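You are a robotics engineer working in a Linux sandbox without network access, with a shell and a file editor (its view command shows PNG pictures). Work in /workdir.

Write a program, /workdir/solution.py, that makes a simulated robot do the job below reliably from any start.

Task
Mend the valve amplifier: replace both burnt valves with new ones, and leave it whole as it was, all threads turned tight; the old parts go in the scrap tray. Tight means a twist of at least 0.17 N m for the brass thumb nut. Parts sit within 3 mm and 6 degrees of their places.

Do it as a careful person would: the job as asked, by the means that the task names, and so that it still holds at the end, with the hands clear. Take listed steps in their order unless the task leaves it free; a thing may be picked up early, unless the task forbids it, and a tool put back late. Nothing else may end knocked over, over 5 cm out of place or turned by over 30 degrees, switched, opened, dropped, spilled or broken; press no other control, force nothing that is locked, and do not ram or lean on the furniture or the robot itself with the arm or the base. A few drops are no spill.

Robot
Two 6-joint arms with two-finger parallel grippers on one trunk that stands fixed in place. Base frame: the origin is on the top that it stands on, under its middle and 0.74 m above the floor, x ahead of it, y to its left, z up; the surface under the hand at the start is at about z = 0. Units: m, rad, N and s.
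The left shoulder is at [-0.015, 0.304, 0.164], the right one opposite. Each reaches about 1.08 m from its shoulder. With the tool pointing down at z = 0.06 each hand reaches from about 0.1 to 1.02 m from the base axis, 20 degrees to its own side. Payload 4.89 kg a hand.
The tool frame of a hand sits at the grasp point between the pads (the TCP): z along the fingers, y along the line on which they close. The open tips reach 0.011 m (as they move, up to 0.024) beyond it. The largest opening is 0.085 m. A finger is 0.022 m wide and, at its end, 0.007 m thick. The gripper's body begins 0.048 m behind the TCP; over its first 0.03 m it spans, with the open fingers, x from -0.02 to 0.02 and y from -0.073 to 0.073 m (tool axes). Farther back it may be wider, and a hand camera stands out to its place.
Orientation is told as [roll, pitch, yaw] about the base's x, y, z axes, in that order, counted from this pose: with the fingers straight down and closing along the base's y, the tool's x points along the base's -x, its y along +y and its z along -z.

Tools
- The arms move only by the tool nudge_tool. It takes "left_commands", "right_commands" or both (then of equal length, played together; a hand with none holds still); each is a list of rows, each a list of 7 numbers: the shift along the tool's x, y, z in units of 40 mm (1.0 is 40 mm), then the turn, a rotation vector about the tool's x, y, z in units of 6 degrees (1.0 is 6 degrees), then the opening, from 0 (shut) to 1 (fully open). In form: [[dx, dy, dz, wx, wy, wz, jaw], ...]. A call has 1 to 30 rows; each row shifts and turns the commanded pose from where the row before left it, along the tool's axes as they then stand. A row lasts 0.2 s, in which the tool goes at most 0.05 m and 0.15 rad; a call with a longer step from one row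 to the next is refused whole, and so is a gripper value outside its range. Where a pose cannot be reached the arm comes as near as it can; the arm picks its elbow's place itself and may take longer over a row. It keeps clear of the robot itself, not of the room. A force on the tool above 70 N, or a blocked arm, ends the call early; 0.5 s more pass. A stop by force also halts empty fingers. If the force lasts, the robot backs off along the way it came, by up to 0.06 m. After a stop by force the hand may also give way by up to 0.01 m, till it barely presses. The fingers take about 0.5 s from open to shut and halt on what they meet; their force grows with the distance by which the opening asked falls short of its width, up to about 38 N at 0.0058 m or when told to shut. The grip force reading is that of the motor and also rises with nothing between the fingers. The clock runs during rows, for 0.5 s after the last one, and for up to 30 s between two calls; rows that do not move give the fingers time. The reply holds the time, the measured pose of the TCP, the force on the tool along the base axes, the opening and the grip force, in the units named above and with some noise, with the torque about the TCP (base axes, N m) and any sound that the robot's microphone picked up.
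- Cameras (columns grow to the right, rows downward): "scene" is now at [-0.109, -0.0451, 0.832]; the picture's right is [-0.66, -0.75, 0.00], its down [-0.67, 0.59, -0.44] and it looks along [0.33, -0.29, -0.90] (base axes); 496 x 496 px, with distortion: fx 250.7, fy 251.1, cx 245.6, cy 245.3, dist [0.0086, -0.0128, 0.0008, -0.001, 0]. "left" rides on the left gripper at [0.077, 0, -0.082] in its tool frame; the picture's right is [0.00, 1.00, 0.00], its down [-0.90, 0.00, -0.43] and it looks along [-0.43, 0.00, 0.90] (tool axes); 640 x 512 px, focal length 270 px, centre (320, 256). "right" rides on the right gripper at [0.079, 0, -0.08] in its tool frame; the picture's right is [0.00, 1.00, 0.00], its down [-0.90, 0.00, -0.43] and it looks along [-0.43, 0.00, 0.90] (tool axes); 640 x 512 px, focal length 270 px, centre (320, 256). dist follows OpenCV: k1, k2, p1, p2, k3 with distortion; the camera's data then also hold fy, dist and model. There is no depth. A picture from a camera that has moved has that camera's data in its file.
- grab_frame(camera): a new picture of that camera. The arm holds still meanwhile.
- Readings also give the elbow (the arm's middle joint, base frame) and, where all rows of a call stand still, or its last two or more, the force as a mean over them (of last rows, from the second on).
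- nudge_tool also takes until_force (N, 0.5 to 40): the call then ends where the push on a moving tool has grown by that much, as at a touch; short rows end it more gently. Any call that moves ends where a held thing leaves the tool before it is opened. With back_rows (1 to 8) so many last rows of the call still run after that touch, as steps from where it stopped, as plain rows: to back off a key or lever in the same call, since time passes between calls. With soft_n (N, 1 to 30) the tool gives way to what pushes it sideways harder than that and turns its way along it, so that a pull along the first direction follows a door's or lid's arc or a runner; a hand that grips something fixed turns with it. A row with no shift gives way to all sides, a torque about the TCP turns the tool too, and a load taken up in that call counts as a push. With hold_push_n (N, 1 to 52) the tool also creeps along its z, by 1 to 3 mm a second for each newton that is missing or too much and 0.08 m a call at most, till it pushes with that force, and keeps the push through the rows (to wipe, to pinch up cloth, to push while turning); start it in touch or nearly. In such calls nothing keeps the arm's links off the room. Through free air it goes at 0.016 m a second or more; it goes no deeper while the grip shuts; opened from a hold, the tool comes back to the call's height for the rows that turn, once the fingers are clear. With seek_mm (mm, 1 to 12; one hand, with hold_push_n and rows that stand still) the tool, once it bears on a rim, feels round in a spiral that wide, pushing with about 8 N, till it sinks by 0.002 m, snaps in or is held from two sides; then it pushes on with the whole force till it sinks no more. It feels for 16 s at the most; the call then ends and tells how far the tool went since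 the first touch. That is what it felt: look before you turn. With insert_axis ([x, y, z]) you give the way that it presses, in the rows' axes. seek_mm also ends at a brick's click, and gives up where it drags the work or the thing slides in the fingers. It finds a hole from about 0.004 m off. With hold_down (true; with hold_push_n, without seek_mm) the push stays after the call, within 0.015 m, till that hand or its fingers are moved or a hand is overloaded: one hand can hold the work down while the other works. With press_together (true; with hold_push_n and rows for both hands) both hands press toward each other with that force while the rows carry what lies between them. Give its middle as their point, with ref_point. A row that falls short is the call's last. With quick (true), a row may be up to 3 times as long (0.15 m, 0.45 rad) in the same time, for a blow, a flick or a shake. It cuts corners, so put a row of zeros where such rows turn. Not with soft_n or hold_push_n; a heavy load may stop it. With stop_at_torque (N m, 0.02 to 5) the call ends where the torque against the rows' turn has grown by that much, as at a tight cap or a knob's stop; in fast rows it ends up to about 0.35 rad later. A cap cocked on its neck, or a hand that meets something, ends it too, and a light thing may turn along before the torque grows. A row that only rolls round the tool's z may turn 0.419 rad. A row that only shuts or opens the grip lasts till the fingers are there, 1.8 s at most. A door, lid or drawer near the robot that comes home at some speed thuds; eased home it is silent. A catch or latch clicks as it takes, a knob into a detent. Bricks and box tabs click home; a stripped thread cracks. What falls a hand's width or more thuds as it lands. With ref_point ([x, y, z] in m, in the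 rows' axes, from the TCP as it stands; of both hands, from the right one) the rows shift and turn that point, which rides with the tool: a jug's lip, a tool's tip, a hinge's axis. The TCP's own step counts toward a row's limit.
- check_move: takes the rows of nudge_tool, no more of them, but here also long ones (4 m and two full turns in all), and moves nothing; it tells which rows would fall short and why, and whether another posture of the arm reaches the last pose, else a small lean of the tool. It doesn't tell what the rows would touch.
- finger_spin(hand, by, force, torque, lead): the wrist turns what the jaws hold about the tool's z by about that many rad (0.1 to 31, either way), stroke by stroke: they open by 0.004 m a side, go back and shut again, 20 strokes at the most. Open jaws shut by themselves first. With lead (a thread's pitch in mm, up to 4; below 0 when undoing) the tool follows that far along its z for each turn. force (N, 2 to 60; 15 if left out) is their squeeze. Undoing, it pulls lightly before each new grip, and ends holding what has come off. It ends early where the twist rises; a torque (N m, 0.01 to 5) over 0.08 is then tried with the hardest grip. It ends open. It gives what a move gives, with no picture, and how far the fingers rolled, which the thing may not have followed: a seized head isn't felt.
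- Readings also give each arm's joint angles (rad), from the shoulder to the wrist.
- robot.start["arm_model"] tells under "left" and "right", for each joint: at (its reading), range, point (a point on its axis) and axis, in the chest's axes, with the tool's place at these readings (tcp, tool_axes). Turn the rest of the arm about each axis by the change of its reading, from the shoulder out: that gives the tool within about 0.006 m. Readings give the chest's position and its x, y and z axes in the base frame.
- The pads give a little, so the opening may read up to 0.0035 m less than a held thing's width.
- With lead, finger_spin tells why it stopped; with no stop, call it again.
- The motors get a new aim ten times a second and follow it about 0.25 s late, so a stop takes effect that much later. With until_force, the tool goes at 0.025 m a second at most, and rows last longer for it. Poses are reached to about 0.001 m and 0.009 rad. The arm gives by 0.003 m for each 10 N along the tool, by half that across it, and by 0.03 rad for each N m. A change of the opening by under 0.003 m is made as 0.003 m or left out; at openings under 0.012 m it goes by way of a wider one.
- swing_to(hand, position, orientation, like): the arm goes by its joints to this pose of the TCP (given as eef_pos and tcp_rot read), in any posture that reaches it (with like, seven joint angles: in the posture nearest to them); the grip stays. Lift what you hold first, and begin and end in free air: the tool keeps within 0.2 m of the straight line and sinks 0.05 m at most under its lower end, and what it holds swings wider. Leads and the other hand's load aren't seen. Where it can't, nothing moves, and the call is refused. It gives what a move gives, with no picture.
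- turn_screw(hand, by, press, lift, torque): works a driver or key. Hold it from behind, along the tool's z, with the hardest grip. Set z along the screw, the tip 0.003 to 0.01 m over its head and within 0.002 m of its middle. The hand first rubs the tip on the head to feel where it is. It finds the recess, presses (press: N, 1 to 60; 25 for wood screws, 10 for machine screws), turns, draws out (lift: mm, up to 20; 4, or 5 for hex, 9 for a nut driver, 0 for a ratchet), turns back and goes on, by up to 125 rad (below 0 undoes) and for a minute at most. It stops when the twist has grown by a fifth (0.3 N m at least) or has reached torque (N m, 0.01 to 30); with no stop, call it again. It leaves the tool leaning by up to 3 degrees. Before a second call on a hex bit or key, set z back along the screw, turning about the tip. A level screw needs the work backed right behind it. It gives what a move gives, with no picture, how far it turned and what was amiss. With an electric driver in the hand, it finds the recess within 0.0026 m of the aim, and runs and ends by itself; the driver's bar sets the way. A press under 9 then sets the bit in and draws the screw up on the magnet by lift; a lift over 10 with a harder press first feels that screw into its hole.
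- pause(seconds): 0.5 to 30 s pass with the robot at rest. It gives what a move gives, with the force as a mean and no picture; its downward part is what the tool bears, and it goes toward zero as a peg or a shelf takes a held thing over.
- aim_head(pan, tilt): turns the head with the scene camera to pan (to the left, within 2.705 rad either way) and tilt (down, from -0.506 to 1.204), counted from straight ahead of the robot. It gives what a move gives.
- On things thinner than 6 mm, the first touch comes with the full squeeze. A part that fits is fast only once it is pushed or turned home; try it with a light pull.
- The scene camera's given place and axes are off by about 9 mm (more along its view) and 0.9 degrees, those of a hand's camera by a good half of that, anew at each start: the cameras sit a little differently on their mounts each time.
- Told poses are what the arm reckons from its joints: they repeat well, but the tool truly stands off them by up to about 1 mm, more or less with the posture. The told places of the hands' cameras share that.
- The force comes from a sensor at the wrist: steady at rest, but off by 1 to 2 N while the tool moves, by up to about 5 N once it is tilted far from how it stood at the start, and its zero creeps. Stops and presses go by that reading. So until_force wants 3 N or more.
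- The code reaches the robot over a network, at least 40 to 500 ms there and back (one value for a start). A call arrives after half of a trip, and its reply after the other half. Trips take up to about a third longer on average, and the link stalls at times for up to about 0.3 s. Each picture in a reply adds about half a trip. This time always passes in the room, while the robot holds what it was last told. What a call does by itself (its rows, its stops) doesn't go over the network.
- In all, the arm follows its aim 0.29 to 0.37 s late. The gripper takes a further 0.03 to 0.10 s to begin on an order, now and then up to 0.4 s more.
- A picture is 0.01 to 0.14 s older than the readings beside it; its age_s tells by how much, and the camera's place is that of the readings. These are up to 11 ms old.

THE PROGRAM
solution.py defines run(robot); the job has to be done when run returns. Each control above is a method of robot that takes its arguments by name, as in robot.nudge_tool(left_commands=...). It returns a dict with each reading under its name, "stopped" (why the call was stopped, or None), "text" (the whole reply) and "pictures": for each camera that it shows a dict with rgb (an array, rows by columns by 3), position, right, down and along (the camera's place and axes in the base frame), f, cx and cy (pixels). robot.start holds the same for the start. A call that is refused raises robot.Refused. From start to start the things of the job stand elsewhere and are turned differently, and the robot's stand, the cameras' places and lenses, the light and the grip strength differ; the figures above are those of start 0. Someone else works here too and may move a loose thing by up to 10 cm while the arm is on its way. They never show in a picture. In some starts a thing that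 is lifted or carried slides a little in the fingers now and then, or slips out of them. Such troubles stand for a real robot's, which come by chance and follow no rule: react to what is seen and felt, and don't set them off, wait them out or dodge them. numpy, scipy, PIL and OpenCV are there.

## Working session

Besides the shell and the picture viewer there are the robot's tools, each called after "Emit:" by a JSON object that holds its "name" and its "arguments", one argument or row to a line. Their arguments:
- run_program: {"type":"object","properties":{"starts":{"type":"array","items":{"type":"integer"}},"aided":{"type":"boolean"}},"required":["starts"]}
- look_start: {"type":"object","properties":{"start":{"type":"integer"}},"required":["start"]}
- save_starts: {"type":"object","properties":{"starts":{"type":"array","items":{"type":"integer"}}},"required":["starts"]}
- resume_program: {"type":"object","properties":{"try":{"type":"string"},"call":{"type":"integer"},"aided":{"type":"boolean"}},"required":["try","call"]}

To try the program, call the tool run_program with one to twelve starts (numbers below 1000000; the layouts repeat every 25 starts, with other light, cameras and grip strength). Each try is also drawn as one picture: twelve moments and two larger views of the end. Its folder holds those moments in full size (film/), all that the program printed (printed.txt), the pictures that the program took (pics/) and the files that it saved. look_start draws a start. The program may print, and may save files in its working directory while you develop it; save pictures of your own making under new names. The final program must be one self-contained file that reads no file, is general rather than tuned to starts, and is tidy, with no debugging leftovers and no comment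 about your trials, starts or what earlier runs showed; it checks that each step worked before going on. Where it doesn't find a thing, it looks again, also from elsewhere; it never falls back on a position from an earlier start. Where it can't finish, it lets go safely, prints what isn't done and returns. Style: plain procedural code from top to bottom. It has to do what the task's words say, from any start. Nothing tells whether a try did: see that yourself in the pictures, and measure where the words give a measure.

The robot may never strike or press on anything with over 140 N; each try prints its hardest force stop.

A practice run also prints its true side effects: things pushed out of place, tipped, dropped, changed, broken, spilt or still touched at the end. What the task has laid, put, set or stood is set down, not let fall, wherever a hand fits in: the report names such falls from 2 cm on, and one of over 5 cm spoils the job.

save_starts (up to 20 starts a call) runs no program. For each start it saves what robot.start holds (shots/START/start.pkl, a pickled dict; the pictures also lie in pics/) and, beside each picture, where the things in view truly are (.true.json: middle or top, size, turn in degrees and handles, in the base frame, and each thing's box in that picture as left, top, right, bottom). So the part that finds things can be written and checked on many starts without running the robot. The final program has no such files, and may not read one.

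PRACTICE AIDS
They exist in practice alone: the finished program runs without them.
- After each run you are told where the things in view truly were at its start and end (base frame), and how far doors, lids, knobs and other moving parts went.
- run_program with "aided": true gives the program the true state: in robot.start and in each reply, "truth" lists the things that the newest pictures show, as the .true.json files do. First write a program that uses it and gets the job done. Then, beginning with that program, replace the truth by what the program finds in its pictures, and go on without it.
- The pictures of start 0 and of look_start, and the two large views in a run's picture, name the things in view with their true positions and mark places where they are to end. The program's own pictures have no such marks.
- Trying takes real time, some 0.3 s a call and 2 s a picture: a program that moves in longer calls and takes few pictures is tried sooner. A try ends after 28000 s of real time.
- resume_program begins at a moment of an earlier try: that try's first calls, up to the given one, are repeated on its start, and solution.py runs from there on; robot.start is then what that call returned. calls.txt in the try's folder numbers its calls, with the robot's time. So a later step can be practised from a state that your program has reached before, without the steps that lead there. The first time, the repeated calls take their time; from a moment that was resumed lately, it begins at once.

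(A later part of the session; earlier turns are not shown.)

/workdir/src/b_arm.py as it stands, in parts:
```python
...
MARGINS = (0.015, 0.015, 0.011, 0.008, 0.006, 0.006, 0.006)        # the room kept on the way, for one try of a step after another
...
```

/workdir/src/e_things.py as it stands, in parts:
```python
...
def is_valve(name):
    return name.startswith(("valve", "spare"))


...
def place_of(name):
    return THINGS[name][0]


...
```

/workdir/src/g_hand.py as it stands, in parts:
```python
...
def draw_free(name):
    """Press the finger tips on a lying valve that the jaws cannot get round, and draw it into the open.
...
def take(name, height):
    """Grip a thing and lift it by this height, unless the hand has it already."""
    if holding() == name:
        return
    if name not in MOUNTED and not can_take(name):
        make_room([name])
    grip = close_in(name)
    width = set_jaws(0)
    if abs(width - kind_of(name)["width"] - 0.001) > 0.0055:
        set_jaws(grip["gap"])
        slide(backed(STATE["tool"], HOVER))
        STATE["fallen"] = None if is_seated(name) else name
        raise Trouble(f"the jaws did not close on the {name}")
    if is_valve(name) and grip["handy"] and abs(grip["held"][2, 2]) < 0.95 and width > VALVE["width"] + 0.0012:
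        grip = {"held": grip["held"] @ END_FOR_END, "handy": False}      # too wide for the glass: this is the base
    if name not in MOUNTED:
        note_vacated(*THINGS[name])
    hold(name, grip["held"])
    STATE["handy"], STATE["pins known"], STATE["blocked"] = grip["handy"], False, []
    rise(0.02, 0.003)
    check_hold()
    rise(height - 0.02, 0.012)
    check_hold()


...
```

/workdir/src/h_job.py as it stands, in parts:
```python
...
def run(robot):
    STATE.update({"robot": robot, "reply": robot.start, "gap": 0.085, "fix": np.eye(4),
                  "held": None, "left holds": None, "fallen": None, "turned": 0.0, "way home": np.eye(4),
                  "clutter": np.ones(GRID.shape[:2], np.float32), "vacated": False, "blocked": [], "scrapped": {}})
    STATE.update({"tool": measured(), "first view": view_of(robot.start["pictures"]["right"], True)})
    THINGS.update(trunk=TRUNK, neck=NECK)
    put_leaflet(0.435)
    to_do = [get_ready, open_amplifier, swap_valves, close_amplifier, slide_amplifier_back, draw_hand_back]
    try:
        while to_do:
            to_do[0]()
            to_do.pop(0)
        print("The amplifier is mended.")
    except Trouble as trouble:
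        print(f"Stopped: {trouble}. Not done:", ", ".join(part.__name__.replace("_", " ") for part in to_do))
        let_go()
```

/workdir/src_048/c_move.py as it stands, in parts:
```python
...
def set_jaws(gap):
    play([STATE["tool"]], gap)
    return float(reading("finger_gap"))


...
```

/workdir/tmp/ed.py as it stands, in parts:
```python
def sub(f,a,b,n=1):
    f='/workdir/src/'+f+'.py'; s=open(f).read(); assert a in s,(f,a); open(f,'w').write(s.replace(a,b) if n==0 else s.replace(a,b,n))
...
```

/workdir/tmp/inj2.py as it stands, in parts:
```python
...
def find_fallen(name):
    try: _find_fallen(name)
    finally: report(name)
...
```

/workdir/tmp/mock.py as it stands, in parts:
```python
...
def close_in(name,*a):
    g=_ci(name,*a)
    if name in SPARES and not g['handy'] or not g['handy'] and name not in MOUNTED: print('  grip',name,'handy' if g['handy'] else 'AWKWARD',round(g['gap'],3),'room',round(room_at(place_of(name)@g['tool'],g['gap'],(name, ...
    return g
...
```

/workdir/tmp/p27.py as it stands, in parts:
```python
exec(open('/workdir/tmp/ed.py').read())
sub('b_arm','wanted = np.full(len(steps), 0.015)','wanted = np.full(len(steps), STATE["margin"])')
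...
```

```bash
cd /workdir && cat src/d_see.py src/dev.py tmp/inj2.py; cat tmp/lg.sh
```

```text
# ---------------------------------------------------------------- seeing

def view_of(picture, on_hand):
    """A picture with its camera's frame, how far away the right arm is in it, and a mask of the rest."""
    axes = Rotation.from_matrix(np.column_stack([picture["right"], picture["down"], picture["along"]]))
    rgb = np.float32(picture["rgb"])
    view = {"told": frame(picture["position"], axes.as_matrix()), "on_hand": on_hand, "tool": measured(), "rgb": rgb,
            "open": np.ones(rgb.shape[:2], np.float32), "dist": picture.get("dist"),
            "focus": np.array([picture["f"], picture.get("fy", picture["f"])]),
            "middle": np.array([picture["cx"], picture["cy"]]) - 0.5}
    tools, links, radii, _ = arm_balls(np.delete(reading("joint angles"), 2))
    hand = hand_balls(float(reading("finger_gap")))[10:]
    centres = np.vstack([links[0, :40], apply(tools[0], hand[:, :3])]) - camera_of(view)[:3, 3]
    radii = np.r_[radii[:40] - 0.005, hand[:, 3] + 0.002]
    depth = rays_of(view) @ centres.T
    inside = radii ** 2 + depth ** 2 - np.sum(centres ** 2, 1)
    depth = np.where((depth > 0) & (inside > 0), depth - np.sqrt(np.abs(inside)), 9).min(2)
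    view["depth"] = cv2.resize(np.float32(depth), rgb.shape[1::-1], interpolation=cv2.INTER_NEAREST)
    return masked(view, depth < 9)


def camera_of(view, fix=None):
    return view["told"] @ (STATE["fix"] if fix is None else fix) if view["on_hand"] else view["told"]


def rays_of(view):
    """Directions of sight on a coarse grid over the picture."""
    rows, columns = view["open"].shape
    rays = np.dstack(np.meshgrid(np.arange(1.5, columns, 4), np.arange(1.5, rows, 4)))
    rays = np.dstack([(rays - view["middle"]) / view["focus"], np.ones(rays.shape[:2])])
    return rays / np.linalg.norm(rays, axis=2, keepdims=True) @ camera_of(view)[:3, :3].T


def masked(view, hidden):
    shown = cv2.resize(np.float32(~hidden), view["open"].shape[::-1], interpolation=cv2.INTER_NEAREST)
    return {**view, "open": view["open"] * shown}


def without(view, things, level=0.0):
    """The view with these things masked out, where they stand above this height."""
    eye, rays = camera_of(view)[:3, 3], rays_of(view)
    far = eye + rays * ((eye[2] - level - 0.004 * (level > 0.002)) / np.maximum(-rays[..., 2:], 0.1))
    for place, boxes in things:
        view = masked(view, behind(eye, far, place, [bounds + [[-0.003], [0.003]] for bounds in boxes]))
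    return view


def project(view, points, fix=None):
    local = apply(inverse(camera_of(view, fix)), points)
    ray = local[..., :2] / np.maximum(local[..., 2:], 1e-3)
    if view["dist"] is not None:
        square = np.minimum(np.sum(ray ** 2, -1, keepdims=True), 3)
        ray = ray * (1 + view["dist"][0] * square + view["dist"][1] * square ** 2)
    return ray * view["focus"] + view["middle"]


def sample(image, pixels):
    """The image at these pixels; 0 outside."""
    flat_list = np.float32(pixels).reshape(-1, 2)
    padded = np.pad(flat_list, ((0, -len(flat_list) % 1024), (0, 0))).reshape(-1, 1024, 2)
    values = cv2.remap(image, padded, None, cv2.INTER_LINEAR)
    return values.reshape(-1, *image.shape[2:])[:len(flat_list)].reshape(pixels.shape[:-1] + image.shape[2:])


def behind(eye, points, place, boxes):
    """Which of the points a thing's boxes hide from an eye."""
    start, ends = apply(inverse(place), eye), apply(inverse(place), points)
    way = ends - start + 1e-9
    hidden = np.zeros(points.shape[:-1], bool)
    for low, high in boxes:
        a, b = (low + 0.0005 - start) / way, (high - 0.0005 - start) / way
        hidden |= np.maximum(np.minimum(a, b).max(-1), 0) < np.minimum(np.maximum(a, b).min(-1), 1)
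    return hidden


def in_sight(view, points, things):
    eye = camera_of(view)[:3, 3]
    seen = sample(view["depth"], project(view, points)) > np.linalg.norm(points - eye, axis=-1) + 0.02
    for place, boxes in things:
        seen &= ~behind(eye, points, place, boxes)
    return seen


def patch(x, y, z, colour):
    """Rows (x, y, z, r, g, b) of a colour pattern."""
    return [(a, b, z, *colour) for a in np.atleast_1d(x) for b in np.atleast_1d(y)]


def shades(rgb, colours):
    """Lab values for matching with these colours, without glare; where they are equally red, without shadow too."""
    if np.ptp(colours[:, 0]) == 0:
        rgb = np.minimum(rgb * colours[0, 0] / np.maximum(rgb[..., :1], 30), 255)
    return cv2.cvtColor(np.float32(np.minimum(rgb, colours.max(0)) / 255), cv2.COLOR_RGB2Lab)


def likeness(view, pattern, spots):
    """How well the picture matches a pattern laid at each (x, y, yaw), from -1 to 1."""
    pattern = np.array(pattern)
    ground = spots[:, :1] + 1j * spots[:, 1:2] + np.exp(1j * spots[:, 2:]) * (pattern[:, 0] + 1j * pattern[:, 1])
    pixels = project(view, np.dstack([ground.real, ground.imag, 0 * ground.real + pattern[:, 2]]))
    weight = np.float32(sample(view["open"], pixels) > 0.99)[..., None]
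    count = weight.sum(1, keepdims=True) + 1e-6
    labs = [shades(rgb, pattern[:, 3:]) for rgb in (sample(view["rgb"], pixels), pattern[None, :, 3:])]
    seen, wanted = [weight * (lab - (weight * lab).sum(1, keepdims=True) / count) for lab in labs]
    shared, mine, theirs = [np.sum(a * b, (1, 2)) for a, b in ((seen, wanted), (seen, seen), (wanted, wanted))]
    strength = np.sqrt(np.maximum(mine, 0.5 * theirs) * theirs) + 1e-6
    return shared / strength * np.minimum(count.ravel() / len(pattern) + 0.2, 1)


def search(view, pattern, area, step, yaws, wanted=1):
    """The best matches of a pattern within area (x0, x1, y0, y1), as (likeness, frame)."""
    spots = np.array(np.meshgrid(np.arange(*area[:2], step), np.arange(*area[2:], step), yaws)).reshape(3, -1).T
    spots = spots[sample(view["open"], project(view, spots * [1, 1, 0] + UP * pattern[0][2])) > 0]
    if not len(spots):
        return []
    scores = np.concatenate([likeness(view, pattern, part) for part in np.array_split(spots, len(spots) // 8000 + 1)])
    steps = np.array([step, step, np.ptp(yaws) / len(yaws)])
    around = np.array(np.meshgrid(*[np.linspace(-1, 1, 5)] * 3)).reshape(3, -1).T * steps
    matches = []
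    for _ in range(wanted + 2):
        spot = spots[scores.argmax()]
        scores[np.linalg.norm(spots[:, :2] - spot[:2], axis=1) < 0.025] = -1
        for scale in (0.8, 0.4, 0.2):
            near = likeness(view, pattern, spot + around * scale)
            spot = spot + around[near.argmax()] * scale
        if all(np.linalg.norm(place[:2, 3] - spot[:2]) > 0.025 for _, place in matches):
            matches.append((near.max(), flat(spot[0], spot[1], 0, spot[2])))
    return sorted(matches, key=lambda match: -match[0])[:wanted]


def edge(start, end, count, contrast):
    """Rows (point, direction, colour step from its right side to its left) along a straight edge."""
    points = np.linspace(start, end, count + 2)[1:-1]
    return np.hstack([points, np.tile([*np.subtract(end, start), *contrast], (count, 1))])


def rectangle(x0, x1, y0, y1, z, contrast, spacing=0.005):
    ends = np.array([[x0, y0, z], [x1, y0, z], [x1, y1, z], [x0, y1, z], [x0, y0, z]])
    return np.vstack([edge(a, b, int(np.linalg.norm(b - a) / spacing), contrast) for a, b in zip(ends, ends[1:])])


def circle(x, y, z, radius, contrast, count=24):
    angle = np.arange(count) * 2 * np.pi / count
    spokes = np.c_[np.cos(angle), np.sin(angle), 0 * angle]
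    return np.hstack([[x, y, z] + radius * spokes, np.cross(UP, spokes), np.tile(contrast, (count, 1))])


def ring(x, y, z, radius, colour, count):
    return [(*row[:3], *colour) for row in circle(x, y, z, radius, colour, count)]


def edges_at(place, edges):
    return np.hstack([apply(place, edges[:, :3]), edges[:, 3:6] @ place[:3, :3].T, edges[:, 6:]])


def normals(view, place, edges, fix=None):
    """The pixels of edges, and the directions across them."""
    pixels = project(view, apply(place, edges[:, :3]), fix)
    along = project(view, apply(place, edges[:, :3] + 1e-4 * edges[:, 3:6]), fix) - pixels
    return pixels, along[:, ::-1] * [1, -1] / (np.linalg.norm(along, axis=1, keepdims=True) + 1e-12)


def contrast_of(steps, edges):
    """How much of these colour steps, given per edge, is of the sort that the edge has."""
    size = np.linalg.norm(edges[:, 6:9], axis=1, keepdims=True)
    return np.where(size > 0, np.einsum("ijk,ik->ij", steps, edges[:, 6:9]) / (size + 1e-9), np.linalg.norm(steps, axis=2))


def find_edges(view, place, edges, reach, fix):
    """For each model edge: the pixel where the picture has it, its normal and its strength."""
    pixels, normal = normals(view, place, edges, fix)
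    offsets = np.arange(-reach - 1.5, reach + 1.6, 0.5)
    line = pixels[:, None] + normal[:, None] * offsets[:, None]
    colours = sum(sample(view["rgb"], line + side * normal[:, None, ::-1] * [-1, 1]) for side in (-1.2, 0, 1.2)) / 3
    slope = contrast_of(colours[:, 4:] - colours[:, :-4], edges)
    offsets = offsets[2:-2]
    peak = (np.sqrt(np.maximum(slope, 0)) * np.exp(-0.5 * (offsets / reach) ** 2))[:, 1:-1].argmax(1) + 1
    rows = np.arange(len(edges))
    for _ in range(2):
        peak = np.clip(peak + np.argmax([slope[rows, peak + side] for side in (-1, 0, 1)], 0) - 1, 1, len(offsets) - 2)
    a, b, c = (slope[rows, peak + side] for side in (-1, 0, 1))
    offset = offsets[peak] + 0.25 * np.clip((a - c) / np.minimum(a - 2 * b + c, -1e-6), -1, 1)
    return pixels + normal * offset[:, None], normal, np.where((b >= a) & (b >= c), b, 0)


def visible_edges(view, model, place, fix=None):
    edges = model["edges"](apply(inverse(place), camera_of(view, fix)[:3, 3]))
    return edges[in_sight(view, apply(place, edges[:, :3]), [(place, model["boxes"]), *model["others"]])]


def moved(place, model, by):
    return place @ model["pivot"] @ frame(by[:3], by[3:6]) @ inverse(model["pivot"])


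def scan(views, model, place, spans):
    """Try all shifts and turns up to spans; returns how well the best one fits the pictures, and that one."""
    changes = np.array(list(product(*[np.linspace(-span, span, 15 if span else 1) for span in spans])))
    places = np.array([moved(place, model, by) for by in changes])
    scores, count = 0, 0
    for view in views:
        edges = visible_edges(view, model, place)
        if len(edges) >= 10:
            pixels = project(view, edges[:, :3] @ places[:, :3, :3].transpose(0, 2, 1) + places[:, None, :3, 3])
            across = 2.2 * normals(view, place, edges)[1]
            steps = sample(view["rgb"], pixels + across) - sample(view["rgb"], pixels - across)
            scores, count = scores + np.tanh(contrast_of(steps.swapaxes(0, 1), edges) / 50).sum(0), count + len(edges)
    if count < 10 * len(views):
        return 0.0, np.zeros(6)
    best = np.argmax(scores / count - 0.03 * np.sum((changes / np.maximum(spans, 1e-9)) ** 2, axis=1))
    return scores[best] / count, changes[best]


def fit(views, model, place, freedom, first=np.zeros(6), reaches=(4, 3, 3, 2, 2), calibrate=False):
    """Move a thing's frame, from a first change on, till its edges lie on those in the pictures.

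    freedom is how far it may be off along and about the axes of the model's pivot. With calibrate,
    the hand camera's mounting is fitted too. Returns the frame and the share of the visible edges
    that were found where they belong.
    """
    scale = np.r_[freedom, np.array([0.005, 0.005, 0.005, 0.01, 0.01, 0.01]) * calibrate]
    free = np.flatnonzero(scale)
    change = np.r_[first, np.zeros(6)]

    def frames(values):
        return moved(place, model, values), STATE["fix"] @ frame(values[6:9], values[9:])

    def misses(values):
        now, fix = frames(values)
        return np.concatenate([np.sum((project(view, apply(now, points), fix) - pixels) * normal, 1)
                               for view, points, pixels, normal, _ in found])

    for reach in reaches:
        now, fix = frames(change)
        seen = [(view, visible_edges(view, model, now, fix)) for view in views]
        found = [(view, edges[:, :3], *find_edges(view, now, edges, reach, fix)) for view, edges in seen if len(edges)]
        if not found:
            return place, 0.0
        trust = np.clip((np.concatenate([item[4] for item in found]) - 5) / 20, 0, 1)
        for _ in range(3):
            miss = misses(change)
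            slopes = np.array([misses(change + 1e-3 * scale * np.eye(12)[i]) - miss for i in free]).T * 1e3
            weighted = slopes.T * trust / (1 + (miss / max(0.25 * reach, 0.8)) ** 2)
            change[free] -= scale[free] * np.linalg.solve(weighted @ slopes + np.eye(len(free)),
                                                          weighted @ miss + change[free] / scale[free])
    miss = misses(change)
    now, STATE["fix"] = frames(change)
    STATE["dev"] = (found, miss, trust)
    return now, np.sum((np.abs(miss) < 1.3) & (trust > 0.1)) / max(len(trust), 20)


GRID = np.dstack(np.meshgrid(np.arange(-0.1, 0.6, 0.004), np.arange(-1.2, 0.5, 0.004), 0.0))


def bare_wood(view):
    """For each cell of the bench: how near a view shows it, whether as plain wood, whether with a lead or the like."""
    rgb = cv2.GaussianBlur(view["rgb"], (0, 0), 1.0) + 1
    red, green, blue = rgb.transpose(2, 0, 1)
    warm = (red > 1.15 * green) & (green > 1.4 * blue) & (red > 110)
    usual = np.median(rgb[warm], axis=0) if warm.any() else np.array(WOOD)
    tint = green / red - usual[1] / usual[0]
    glare = (red > 0.95 * usual[0]) & (tint > 0)
    wood = glare | (red > 0.42 * usual[0]) & (np.abs(tint) < 0.1) & (blue / red < usual[2] / usual[0] + 0.17)
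    steep = cv2.morphologyEx(np.log(green), cv2.MORPH_GRADIENT, np.ones((3, 3))) > 0.22
    slim = cv2.morphologyEx((green + blue) / red, cv2.MORPH_TOPHAT, np.ones((13, 13))) > 0.2
    pixels = project(view, GRID)
    shown = sample(view["open"], pixels) > 0.99
    nearness = shown / np.linalg.norm(GRID - camera_of(view)[:3, 3], axis=2)
    return nearness, shown * sample(np.float32(wood & ~steep), pixels), shown * sample(np.float32(slim), pixels)


def map_bench(views):
    """Note how far each cell of the bench is from odds and ends, and from anything not seen to be free."""
    nearness, wood, slim = np.stack([bare_wood(without(view, THINGS.values())) for view in views], axis=1)
    slim = np.take_along_axis(slim, nearness.argmax(0)[None], 0)[0] > 0.5
    wood = np.sum(wood * nearness ** 3, 0) > 0.35 * np.sum(nearness ** 3, 0)
    wood = (cv2.medianBlur(np.uint8(wood), 3) > 0) & ~slim | STATE["vacated"]
    known = np.zeros_like(wood)
    for place, boxes in THINGS.values():
        known |= box_distance(GRID + 0.003 * UP, place, boxes) < 0.03
    STATE["clutter"], STATE["unsure"] = distances(wood | known), distances(wood)


def distances(free):
    return cv2.distanceTransform(np.uint8(free), cv2.DIST_L2, 5) * 0.004


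def note_vacated(place, boxes):
    """The bench is free where a thing has been taken away."""
    STATE["vacated"] |= box_distance(GRID + 0.01 * UP, place, boxes) < 0.012
    for name in ("clutter", "unsure"):
        STATE[name] = distances((STATE[name] > 0) | STATE["vacated"])


def bench_distance(name, points):
    return sample(STATE[name], (points[..., :2] - GRID[0, 0, :2]) / 0.004)




# ---------------------------------------------------------------- DEV ONLY
import pickle, time, sys, traceback
np.set_printoptions(precision=4, suppress=True, linewidth=250)
_LOG = open('log.txt', 'w'); _N = [0, 0]
def log(*a):
    print(*a, file=_LOG, flush=True)
def brief(r, h='right'):
    ex = {k: v for k, v in r.items() if not k.startswith(('left', 'right', 'chest', 'head', 'stop')) and k not in ('text', 'pictures', 'truth', 'clock', 'arm_model') and v}
    return f"t={r['clock']:.1f} {h[0]} p={r[h+'_eef_pos']} rpy={r[h+'_tcp_rot']} F={r[h+'_contact_force']} gap={r[h+'_finger_gap']} {(r['stopped'] or '')[:200]} {ex or ''}"
def _stack():
    f = sys._getframe(2); names = []
    while f and f.f_code.co_name not in ('run', '_run', 'get_ready', 'open_amplifier', 'swap_valves', 'close_amplifier'):
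        if not f.f_code.co_name.startswith(('<', '_', 'attempt', 'play')): names.append(f.f_code.co_name)
        f = f.f_back
    return '/'.join(names[::-1])
def _state():
    return {'THINGS': dict(THINGS), 'MOUNTED': dict(MOUNTED), 'STATE': {k: v for k, v in STATE.items() if k not in ('robot', 'reply', 'dev', 'first view', 'bench views', 'clutter', 'unsure')}}
class Spy:
    def __init__(s, robot):
        s.r = robot; s.start = robot.start; s.Refused = robot.Refused
    def __getattr__(s, name):
        def call(**k):
            _N[0] += 1; where = _stack()
            try: r = getattr(s.r, name)(**k)
            except s.Refused as e:
                log(_N[0], where, name, 'REFUSED', e); raise
            odd = [l for l in r['text'].split('\n') if 'leant' in l or 'out of reach' in l or 'touch' in l and 'first touch' not in l and not l.startswith('stopped')]
            if odd and name != 'check_move': log('   ODD', odd); _print(_N[0], where, str(odd)[:170])
            if name == 'check_move':
                if 'short' in r['text']: log(_N[0], where, 'CHECK', r['text'][:200])
            elif name == 'grab_frame':
                _N[1] += 1; cam = k['camera']
                d = dict(r['pictures'][cam]); d['truth'] = r.get('truth'); d.update(_state()); d['where'] = where
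                d['read'] = {a: v for a, v in STATE['reply'].items() if a not in ('pictures', 'text', 'truth')}
                pickle.dump(d, open(f'v{_N[1]:03d}_{cam}.pkl', 'wb')); log(_N[0], where, f'PICTURE v{_N[1]:03d}'); STATE['truth'] = r.get('truth')
            else:
                rows = k.get('right_commands') or k.get('left_commands') or []
                log(_N[0], where, name[:6], len(rows), {a: v for a, v in k.items() if 'commands' not in a} or '', brief(r, 'left' if 'left_commands' in k else 'right'))
                if r.get('heard') and r['heard'] not in ('pop', 'snap'): print(f"{_N[0]} {where} heard {r['heard']}"[:150])
            pickle.dump({**_state(), 'maps': {k: STATE.get(k) for k in ('clutter', 'unsure')} if name == 'grab_frame' else None}, open(f's{_N[0]:03d}.pkl', 'wb')) if name == 'grab_frame' else None
            return r
        return call
_fit = fit
def fit(views, model, place, *a, **k):
    now, share = _fit(views, model, place, *a, **k); d = inverse(place) @ now
    log('     fit', _stack(), f'share {share:.2f} n {len(STATE["dev"][1]) if "dev" in STATE else 0} moved mm', (d[:3, 3] * 1e3).round(1), 'deg', np.degrees(turn_of(d)).round(1), 'at', now[:3, 3], round(np.degrees(yaw_of(now)), 1))
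    return now, share
_matches = matches
def matches(name, *a, **k):
    m = _matches(name, *a, **k); log('     matches', name, [(round(float(s), 2), p[:2, 3].round(3).tolist()) for s, p in m]); return m
_attempt = attempt
def attempt(step, *what):
    log('==', step.__name__, str(what)[:40].replace('\n', ' '), 'cpu', round(time.process_time())); pickle.dump({**_state(), 'maps': {k: STATE.get(k) for k in ('clutter', 'unsure')}}, open(f'a{_N[0]:03d}.pkl', 'wb'))
    return _attempt(step, *what)
_recover = recover
def recover():
    log('== RECOVER'); _recover()
_print = print
def print(*a, **k):
    _print(*a, **k)
    if 'file' not in k: _print('PRINT', *a, file=_LOG, flush=True)
_run = run
def run(robot):
    try: _run(Spy(robot))
    except Exception:
        log(traceback.format_exc()); print('EXC', traceback.format_exc().splitlines()[-1])
    log('END cpu', round(time.process_time()))


# ---------------------------------------------------------------- DEV: slips injected into real moves
_rng = np.random.default_rng(); _PLAN = {}; _ARM = {}
INJECT = {'valve': 1.0, 'spare': 1.0, 'bar': 0.0, 'cage': 0.0, 'nut': 0.0}
_hold = hold
def hold(name, grip):
    fresh = holding() != name; _hold(name, grip)
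    if fresh:
        word = name.split()[0]; back = sys._getframe(1).f_code.co_name == 'take_back'
        if name not in _PLAN: _PLAN[name] = _rng.uniform() < INJECT[word] and ('back' if word == 'spare' and _rng.uniform() < .15 else 'first')
        _ARM.clear()
        if _PLAN[name] and (_PLAN[name] == 'back') == back:
            _ARM.update(name=name, at=STATE['reply']['clock'] + _rng.uniform(1.5, 11), t0=STATE['reply']['clock'])
class Slippery:
    def __init__(s, robot): s.r = robot; s.start = robot.start; s.Refused = robot.Refused
    def __getattr__(s, name): return getattr(s.r, name)
    def nudge_tool(s, **k):
        rows = k.get('right_commands') or k['left_commands']
        if not _ARM or holding() != _ARM['name'] or STATE['reply']['clock'] + .2 * len(rows) + .8 < _ARM['at'] or STATE['left holds'] or 'right_commands' in k and rows[0][6] > .1:
            return s.r.nudge_tool(**k)
        wide = (float(reading('finger_gap')) + .012) / .085; still = [0] * 6
        n = int(np.clip((_ARM['at'] - STATE['reply']['clock'] - .4) / .2, 0, len(rows) - 1))
        mine = rows[:n] + [r[:6] + [wide] for r in rows[n:n + 2]] if 'right_commands' in k else [still + [wide]] * 2
        r = s.r.nudge_tool(right_commands=mine[:30]); r = s.r.nudge_tool(right_commands=[still + [wide]] * 3); r = s.r.nudge_tool(right_commands=[still + [0]] * 2)
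        for _ in range(2):
            if r['right_finger_gap'] > .008:
                s.r.nudge_tool(right_commands=[still + [wide]] * 3 + [[0, 0, -.3, 0, 0, 0, wide]] * 2); r = s.r.nudge_tool(right_commands=[still + [0]] * 2)
        print('INJECT', _ARM['name'], _PLAN[_ARM['name']], 'dt %.1f' % (_ARM['at'] - _ARM['t0']), 'at amp', (apply(inverse(place_of('amplifier')), r['right_eef_pos']) * 1e3).round().astype(int))
        _PLAN[_ARM['name']] = None; _ARM.clear()
        if 'left_commands' in k: return s.r.nudge_tool(**k)
        return {**r, 'stopped': 'the held thing left the tool (injected)'}
def report(name):
    word = {'spare': 'valve'}.get(name.split()[0], name.split()[0]); amp = place_of('amplifier')
    c = apply(place_of(name), (0, 0, {'valve': .0405, 'nut': .0065, 'bar': .006, 'cage': .062}[word]))
    T = [t for t in STATE.get('truth') or [] if t['name'].endswith(word) and 'centre' in t and not (word == 'valve' and abs(t['centre'][2] - .099) < .0015 and t['tilt'] < 2)]
    if not T: return print('no truth; est', c)
    t = min(T, key=lambda t: np.linalg.norm(c - t['centre']))
    print(f'  v{_N[1]}', name, 'true', (apply(inverse(amp), t['centre']) * 1e3).round().astype(int), 'tilt', t['tilt'], 'err', ((c - t['centre']) * 1e3).round().astype(int), 'tilt', round(np.degrees(np.arccos(min(place_of(name)[2, 2], 1)))))
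_find_fallen = find_fallen
def find_fallen(name):
    try: _find_fallen(name)
    finally: report(name)
_run2 = run
def run(robot): _run2(Slippery(robot))
#!/bin/bash
# lg.sh run from-pattern nth [to-pattern]
f=runs/$1/log.txt
sed -n "$2,$3p" $f | sed -e 's/stopped in row \([0-9]*\) (right hand): the force on the tool changed by as much as was asked.*/TOUCH row \1/' -e 's/nudge_ //' -e "s/{'until_force': \([0-9.]*\)}/uf\1/" -e 's/ deg / /' -e 's/moved mm //' -e 's/  */ /g' | grep -v '/look [0-9]* t=' | cut -c1-${4:-260}
```

```bash
cd /workdir && cat > tmp/p28.py <<'EOF'
exec(open('/workdir/tmp/ed.py').read())
sub('g_hand', '''    grip = close_in(name)
    width = set_jaws(0)
''', '''    try:
        grip = close_in(name)
    except Trouble:
        if is_valve(name) and place_of(name)[2, 2] < 0.3:
            draw_free(name)
        raise
    width = set_jaws(0)
''')
sub('g_hand', '''                find_fallen(name)
                return True
    return False
''', '''                return find_fallen(name)
''')
sub('h_job', '''"blocked": [], "scrapped": {}})''', '''"blocked": [], "scrapped": {},
                  "margin": MARGINS[0]})''')
EOF
python3 tmp/p28.py && ./build.sh src/dev.py tmp/inj2.py && ls runs | tail -5; grep -n "margin" tmp/mock.py | head
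```

```text
2253 solution.py
048_start66
048_start68
049_start69
049_start71
049_start72
```

Emit:
{"name": "run_program", "arguments": {
  "starts": [73,74,66],
  "aided": true
}}

```text
start 73: the program ran to its end; ended at 2685 s after 724 calls; force stops 0; side effects: none; picture: runs/050_start73/film.png
truly, at the start (base frame, m): valve amplifier middle [0.315, -0.496, 0.086], turned -113.0 degrees; valve cage middle [0.289, -0.485, 0.117], turned -113.0 degrees; valve middle [0.33, -0.78, 0.015], turned 12.0 degrees; valve middle [0.154, -0.658, 0.015], turned 38.0 degrees; brass thumb nut middle [0.32, -0.413, 0.165], turned -113.0 degrees; brass thumb nut middle [0.259, -0.557, 0.165], turned -113.0 degrees; burnt valve middle [0.306, -0.445, 0.099], turned -113.0 degrees; burnt valve middle [0.272, -0.526, 0.099], turned -113.0 degrees; scrap tray top [0.399, -0.217, 0.004], turned -95.0 degrees; white mini plug middle [0.321, -0.845, 0.006], turned 90.0 degrees; white mini plug middle [0.321, -0.885, 0.006], turned 90.0 degrees; blue mini plug middle [0.321, -0.925, 0.006], turned 90.0 degrees; white synth lead middle [0.439, -0.865, 0.002]; valve holder middle [0.427, -0.727, 0.011], turned -93.0 degrees; blue mini plug middle [0.321, -0.965, 0.006], turned 90.0 degrees; tape machine knob middle [0.421, -0.115, 0.009], turned -90.0 degrees
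truly, at the end (base frame, m): valve amplifier middle [0.314, -0.495, 0.086], turned -113.0 degrees; valve cage middle [0.288, -0.485, 0.117], turned -113.0 degrees; valve middle [0.306, -0.444, 0.099], turned 157.0 degrees; valve middle [0.288, -0.484, 0.099], turned -113.0 degrees; valve middle [0.271, -0.525, 0.099], turned -23.0 degrees; brass thumb nut middle [0.319, -0.413, 0.165], turned -156.0 degrees; brass thumb nut middle [0.258, -0.556, 0.165], turned -154.0 degrees; burnt valve middle [0.363, -0.206, 0.019], turned 0.0 degrees; burnt valve middle [0.435, -0.219, 0.019], turned 25.0 degrees; scrap tray top [0.4, -0.207, 0.004], turned -99.0 degrees; amplifier leaflet middle [0.585, -0.475, 0.233], turned -90.0 degrees; scrap tray middle [0.4, -0.207, 0.016], turned -99.0 degrees; tape machine knob middle [0.301, -0.085, 0.009], turned -90.0 degrees; tape machine knob middle [0.421, -0.115, 0.009], turned -90.0 degrees
INJECT valve 0 first dt 1.8 at amp [-44   0 174]
scrap: the valve 0 has slipped out of the fingers
  v27 valve 0 true [-44  -1 109] tilt 0 err [1 0 1] tilt 0
INJECT valve 2 first dt 1.7 at amp [ 44   0 173]
scrap: the valve 2 has slipped out of the fingers
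  v34 valve 2 true [ 44  -1 109] tilt 0 err [1 0 2] tilt 0
INJECT spare 0 back dt 6.7 at amp [-264   14  342]
plug_in: a move through the air fell short (the held thing left the tool (injected))
  v48 spare 0 true [-191  -39   15] tilt 93 err [2 0 1] tilt 93
INJECT spare 1 first dt 6.2 at amp [ 47  52 239]
plug_in: a move through the air fell short (the held thing left the tool (injected))
  v59 spare 1 true [98 23 70] tilt 92 err [ 0 -1  1] tilt 93
tighten_nut: a move through the air fell short (stopped in row 4 (right hand): the held thing left the tool; the commanded pose is now the measured one)
  v80 nut 1 true [-155    3    7] tilt 180 err [ 1  0 -1] tilt 0
tighten_nut: the nut 1 did not get tight (it was upside down)
  v89 nut 1 true [-186 -102    7] tilt 0 err [ 1  1 -1] tilt 0
The amplifier is mended.

start 74: the program ran to its end; ended at 2054 s after 601 calls; force stops 0; side effects: none; picture: runs/050_start74/film.png
truly, at the start (base frame, m): valve amplifier middle [0.246, -0.278, 0.086], turned -70.0 degrees; valve cage middle [0.22, -0.288, 0.117], turned -70.0 degrees; valve middle [0.424, -0.513, 0.015], turned 66.0 degrees; valve middle [0.147, -0.557, 0.015], turned -17.0 degrees; brass thumb nut middle [0.193, -0.215, 0.165], turned -70.0 degrees; brass thumb nut middle [0.247, -0.361, 0.165], turned -70.0 degrees; scrap tray top [0.253, -0.036, 0.004], turned -107.0 degrees; amplifier leaflet middle [0.585, -0.275, 0.233], turned -90.0 degrees; valve holder middle [0.22, -0.487, 0.011], turned -97.0 degrees; tape machine knob middle [0.421, 0.085, 0.009], turned -90.0 degrees; scrap tray middle [0.253, -0.036, 0.016], turned -107.0 degrees; reel platter middle [0.361, 0.115, 0.006], turned -90.0 degrees
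truly, at the end (base frame, m): valve amplifier middle [0.246, -0.276, 0.086], turned -67.0 degrees; valve cage middle [0.22, -0.287, 0.117], turned -67.0 degrees; valve middle [0.237, -0.328, 0.099], turned 113.0 degrees; brass thumb nut middle [0.189, -0.215, 0.165], turned -120.0 degrees; brass thumb nut middle [0.25, -0.359, 0.165], turned -117.0 degrees; burnt valve middle [0.213, -0.033, 0.019], turned -14.0 degrees; burnt valve middle [0.272, -0.052, 0.019], turned -17.0 degrees; scrap tray top [0.253, -0.037, 0.004], turned -107.0 degrees; amplifier leaflet middle [0.585, -0.275, 0.233], turned -90.0 degrees; scrap tray middle [0.253, -0.037, 0.016], turned -107.0 degrees
INJECT valve 0 first dt 5.5 at amp [-56   3 256]
scrap: a move through the air fell short (the held thing left the tool (injected))
  v37 valve 0 true [-43   0 109] tilt 0 err [0 1 0] tilt 0
INJECT valve 2 first dt 6.2 at amp [ 18  25 253]
scrap: a move through the air fell short (the held thing left the tool (injected))
  v44 valve 2 true [ 51   3 111] tilt 17 err [0 1 0] tilt 17
INJECT spare 0 first dt 8.5 at amp [101 172 264]
plug_in: a move through the air fell short (the held thing left the tool (injected))
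  v53 spare 0 true [142  96  15] tilt 93 err [-2 -1  1] tilt 93
INJECT spare 1 first dt 4.8 at amp [247 151 137]
plug_in: a move through the air fell short (the held thing left the tool (injected))
  v64 spare 1 true [283 133  15] tilt 93 err [-2  1  1] tilt 93
The amplifier is mended.

start 66: the program ran to its end; ended at 2958 s after 869 calls; force stops 0; side effects: none; picture: runs/050_start66/film.png
truly, at the start (base frame, m): valve amplifier middle [0.253, -0.608, 0.086], turned -79.0 degrees; valve cage middle [0.225, -0.613, 0.117], turned -79.0 degrees; valve middle [0.422, -0.755, 0.015], turned -91.0 degrees; valve middle [0.256, -0.875, 0.015], turned -116.0 degrees; brass thumb nut middle [0.211, -0.536, 0.165], turned -79.0 degrees; brass thumb nut middle [0.24, -0.69, 0.165], turned -79.0 degrees; burnt valve middle [0.234, -0.656, 0.099], turned -79.0 degrees; scrap tray top [0.307, -0.352, 0.004], turned -84.0 degrees; tape machine leaflet middle [0.648, 0.16, 0.218], turned -90.0 degrees; white mini plug middle [0.321, -0.945, 0.006], turned 90.0 degrees; white mini plug middle [0.321, -0.985, 0.006], turned 90.0 degrees; white synth lead middle [0.439, -0.965, 0.002]; blue mini plug middle [0.321, -1.025, 0.006], turned 90.0 degrees; valve holder middle [0.212, -0.808, 0.011], turned -103.0 degrees; blue mini plug middle [0.321, -1.065, 0.006], turned 90.0 degrees; blue synth lead middle [0.44, -1.045, 0.002]
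truly, at the end (base frame, m): valve amplifier middle [0.261, -0.616, 0.086], turned -80.0 degrees; valve retainer bar middle [0.292, -0.25, 0.006], turned 0.0 degrees; valve cage middle [0.441, -0.399, 0.062], turned 90.0 degrees; valve middle [0.328, -0.334, 0.019], turned -131.0 degrees; valve middle [0.234, -0.62, 0.099], turned -80.0 degrees; valve middle [0.226, -0.577, 0.099], turned 100.0 degrees; brass thumb nut middle [0.381, -0.461, 0.007], turned -117.0 degrees; burnt valve middle [0.258, -0.365, 0.019], turned -3.0 degrees; burnt valve middle [0.292, -0.35, 0.019], turned 32.0 degrees; scrap tray top [0.307, -0.352, 0.004], turned -84.0 degrees; tape machine leaflet middle [0.648, 0.16, 0.218], turned -90.0 degrees; empty gold reel middle [0.47, -0.1, 0.012], turned -90.0 degrees; reel nut middle [0.361, -0.115, 0.007], turned -90.0 degrees; guide roller middle [0.361, -0.05, 0.009], turned -90.0 degrees; tape machine knob middle [0.421, -0.215, 0.009], turned -90.0 degrees; reel platter middle [0.361, -0.185, 0.006], turned -90.0 degrees
INJECT valve 0 first dt 3.5 at amp [-44   0 207]
scrap: the valve 0 has slipped out of the fingers
  v30 valve 0 true [-44   0 110] tilt 0 err [0 0 1] tilt 0
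INJECT valve 2 first dt 9.0 at amp [-193  154  153]
scrap: a move through the air fell short (the held thing left the tool (injected))
  v37 valve 2 true [-149  117   15] tilt 92 err [1 0 1] tilt 93
INJECT spare 0 first dt 9.3 at amp [  89 -139   67]
plug_in: the spare 0 has slipped out of the fingers
  v45 spare 0 true [  80 -144   15] tilt 93 err [-1 -2  1] tilt 93
INJECT spare 1 first dt 9.8 at amp [-303  116  359]
plug_in: the spare 1 has slipped out of the fingers
  v63 spare 1 true [-266  142   19] tilt 93 err [132 242   0] tilt 93
  v82 spare 1 true [-266  144   19] tilt 93 err [149 242   0] tilt 93
plug_in: the spare 1 has fallen and is not to be found
  v97 spare 1 true [-266  144   19] tilt 93 err [149 242   0] tilt 93
plug_in: the spare 1 has fallen and is not to be found
  v112 spare 1 true [-266  144   19] tilt 93 err [149 242   0] tilt 93
plug_in: the spare 1 has fallen and is not to be found
  v127 spare 1 true [-266  144   19] tilt 93 err [-14 236  -3] tilt 93
plug_in: the hand cannot get at the spare 1
  v149 spare 1 true [-266  144   19] tilt 93 err [150 243  -3] tilt 93
plug_in: the spare 1 has fallen and is not to be found
  v164 spare 1 true [-266  144   19] tilt 93 err [150 243  -3] tilt 93
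plug_in: the spare 1 has fallen and is not to be found
Stopped: plug_in failed again and again. Not done: swap valves, close amplifier, slide amplifier back, draw hand back
```

```bash
cd /workdir && cat tmp/base.py && cat tmp/t67.py && grep -n "PICTURE v06[0-9]\|INJECT" runs/050_start66/log.txt | head -20
```

```text
import pickle,glob,os,sys,time
for f in ('a_head','b_arm','c_move','d_see','e_things','f_find','g_hand','h_job'):
    if os.path.exists(f'/workdir/src/{f}.py'): exec(open(f'/workdir/src/{f}.py').read())
np.set_printoptions(precision=4,suppress=True,linewidth=200)
STATE['margin']=.015; STATE['fix']=np.eye(4); STATE['held']=None
def L(f): return pickle.load(open(f,'rb'))
def V(f):
    d=L(f); STATE['reply']=d['read']; v=view_of(d,'scene' not in f and 'left' not in f); v['truth']=d['truth']; v['name']=f; v['tool']=measured(); v['read']=d['read']; return v
def TR(s):
    T=[]
    for f in glob.glob(f'/workdir/sv/{s}/*.pkl'):
        for t in L(f)['truth']:
            if 'centre' in t and not any(t['name']==o['name'] and np.linalg.norm(np.subtract(t['centre'],o['centre']))<.015 for o in T): T.append(t)
    return T
def amp_true(T):
    c=[t for t in T if t['name']=='valve cage'][0]; return flat(*c['centre'][:2],0,np.radians(c['yaw']))
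def show(views,sc=1,crop=None,cols=2,out='tmp/a.png',dev=True):
    ims=[]; k=0; found,miss,trust=STATE['dev']
    for v in views:
        im=cv2.resize(np.uint8(v['rgb'][:,:,::-1]*(0.6+0.4*v['open'][...,None])),None,fx=sc,fy=sc,interpolation=cv2.INTER_CUBIC); k=0
        for w,pts,px,n,st in found:
            if w is v:
                for p,nn,m,t in zip(px,n,miss[k:],trust[k:]):
                    q=(p+nn*m+.5)*sc-.5; cv2.circle(im,tuple(int(round(a*16)) for a in q),16,(0,255,0) if abs(m)<1.3 and t>.1 else (0,0,255),-1,16,4)
            k+=len(pts)
        if crop: im=im[int(crop[1]*sc):int(crop[3]*sc),int(crop[0]*sc):int(crop[2]*sc)]
        ims.append(im)
    if out is None: return ims
    sheet(ims,cols,out)
def sheet(ims,cols,out='tmp/a.png'):
    H=max(i.shape[0] for i in ims); W=max(i.shape[1] for i in ims)
    ims=[cv2.copyMakeBorder(i,0,H-i.shape[0],0,W-i.shape[1],0) for i in ims]
    while len(ims)%cols: ims.append(ims[0]*0)
    cv2.imwrite(out,np.vstack([np.hstack(ims[i:i+cols]) for i in range(0,len(ims),cols)]))
def W(run,n,cam='right'):
    """a view of a logged run, with the state as it was"""
    d=L(glob.glob(f'/workdir/runs/{run}/v{n:03d}_*.pkl')[0]); THINGS.clear(); THINGS.update(d['THINGS']); MOUNTED.clear(); MOUNTED.update(d['MOUNTED']); STATE.update(d['STATE'])
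    return V(glob.glob(f'/workdir/runs/{run}/v{n:03d}_*.pkl')[0])
def zoom(v,point,s,out=360,gamma=1,pts=None,label=None):
    c=project(v,np.array(point,float)); k=out/(2*s); A=np.float32([[k,0,out/2-k*c[0]],[0,k,out/2-k*c[1]]])
    im=cv2.warpAffine(np.uint8(255*(v['rgb'][:,:,::-1]/255)**gamma),A,(out,out),flags=cv2.INTER_CUBIC)
    if pts is not None:
        for q in project(v,np.array(pts))@A[:,:2].T+A[:,2]: cv2.circle(im,tuple(int(round(a*16)) for a in q),14,(0,255,0),-1,16,4)
    if label: cv2.putText(im,str(label),(4,16),0,.5,(255,255,255),1)
    return im
def near(v,word,p):
    return min([t for t in v['truth'] if word in t['name'] and 'centre' in t and 'holder' not in t['name']],key=lambda t:np.linalg.norm(np.subtract(t['centre'],p)))
# all recorded searches for fallen valves, triple by triple
exec(open('/workdir/tmp/base.py').read())
import re
def episodes(pattern):
    for f in sorted(glob.glob(f'/workdir/runs/{pattern}/log.txt')):
        r=f.split('/')[-2]
        if os.path.exists(f'/workdir/runs/{r}/case.pkl'):
            yield r,L(f'/workdir/runs/{r}/case.pkl')[2],[int(g.split('/')[-1][1:4]) for g in sorted(glob.glob(f'/workdir/runs/{r}/v*.pkl'))[-3:]]; continue
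        for part in open(f).read().split('== RECOVER')[1:]:
            ns=[int(m) for m in re.findall(r'find_fallen\S* PICTURE v(\d+)',part)]
            if len(ns)>=3:
                W(r,ns[0]); yield r,STATE['fallen'],ns
OFF={'valve':.0405,'nut':.0065,'bar':.006,'cage':.062}
def truth_of(r,name,ns):
    word={'spare':'valve'}.get(name.split()[0],name.split()[0]); T=[]
    for n in ns:
        v=W(r,n)
        T+=[t for t in v['truth'] if t['name'].endswith(word) and 'centre' in t and (word!='valve' or t['name'].startswith('burnt')==name.startswith('valve'))]
    known=[apply(p,(0,0,OFF[word])) for o,(p,_) in THINGS.items() if o!=name and is_alike(o,name)]
    T=[t for t in T if all(np.linalg.norm(k-t['centre'])>.012 for k in known)]
    return word,min(T,key=lambda t:np.linalg.norm(middle_of(name)[:2]-t['centre'][:2]),default=None)
if __name__=='__main__':
  for k,(r,name,ns) in enumerate(e for p in sys.argv[3:] for e in episodes(p)):
    if k%int(sys.argv[2])!=int(sys.argv[1]): continue
    word,t=truth_of(r,name,ns)
    for i in range(0,min(len(ns)-2,9),3):
        vs=[W(r,n) for n in ns[i:i+3]]; put('amplifier',place_of('amplifier')); t0=time.time()
        places=places_over_seat(name)+places_lying_about(name,vs,(.13,.16,.3)[min(i//3,2)])
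        p,sh=best_place(name,vs,places); c=apply(p,(0,0,OFF[word])); dt=time.time()-t0
        p2,sh2=best_place(name,vs,[q for q in places if t is None or np.linalg.norm(apply(q,(0,0,OFF[word]))-t['centre'])>.05])
        print(r,name,ns[i],t and (t['centre'][2],t['tilt']),'share %.2f/%.2f false %.2f/%.2f'%(sh,has_its_colours(name,vs,p),sh2,has_its_colours(name,vs,p2)),t and ((c-t['centre'])*1e3).round(),round(np.degrees(np.arccos(min(1,p[2,2])))),round(dt),'s',flush=True)
216:PRINT INJECT valve 0 first dt 3.5 at amp [-44   0 207]
344:PRINT INJECT valve 2 first dt 9.0 at amp [-193  154  153]
531:PRINT INJECT spare 0 first dt 9.3 at amp [  89 -139   67]
744:PRINT INJECT spare 1 first dt 9.8 at amp [-303  116  359]
1153:368 recover/recover/find_fallen/find_fallen/views_around_thing/views_of/look PICTURE v060
1328:373 recover/recover/find_fallen/find_fallen/views_around_thing/views_of/look PICTURE v061
1337:377 recover/recover/find_fallen/find_fallen/views_around_thing/views_of/look PICTURE v062
1346:381 recover/recover/find_fallen/find_fallen/views_around_thing/views_of/look PICTURE v063
1523:388 plug_in/fetch/take/close_in/approach/look PICTURE v064
1530:392 plug_in/fetch/take/close_in/approach/find/views_around_thing/views_of/look PICTURE v065
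1537:396 plug_in/fetch/take/close_in/approach/look PICTURE v066
1544:400 plug_in/fetch/take/close_in/approach/find/views_around_thing/views_of/look PICTURE v067
1556:410 plug_in/fetch/take/draw_free/find_fallen/find_fallen/views_around_thing/views_of/look PICTURE v068
1563:414 plug_in/fetch/take/draw_free/find_fallen/find_fallen/views_around_thing/views_of/look PICTURE v069
```

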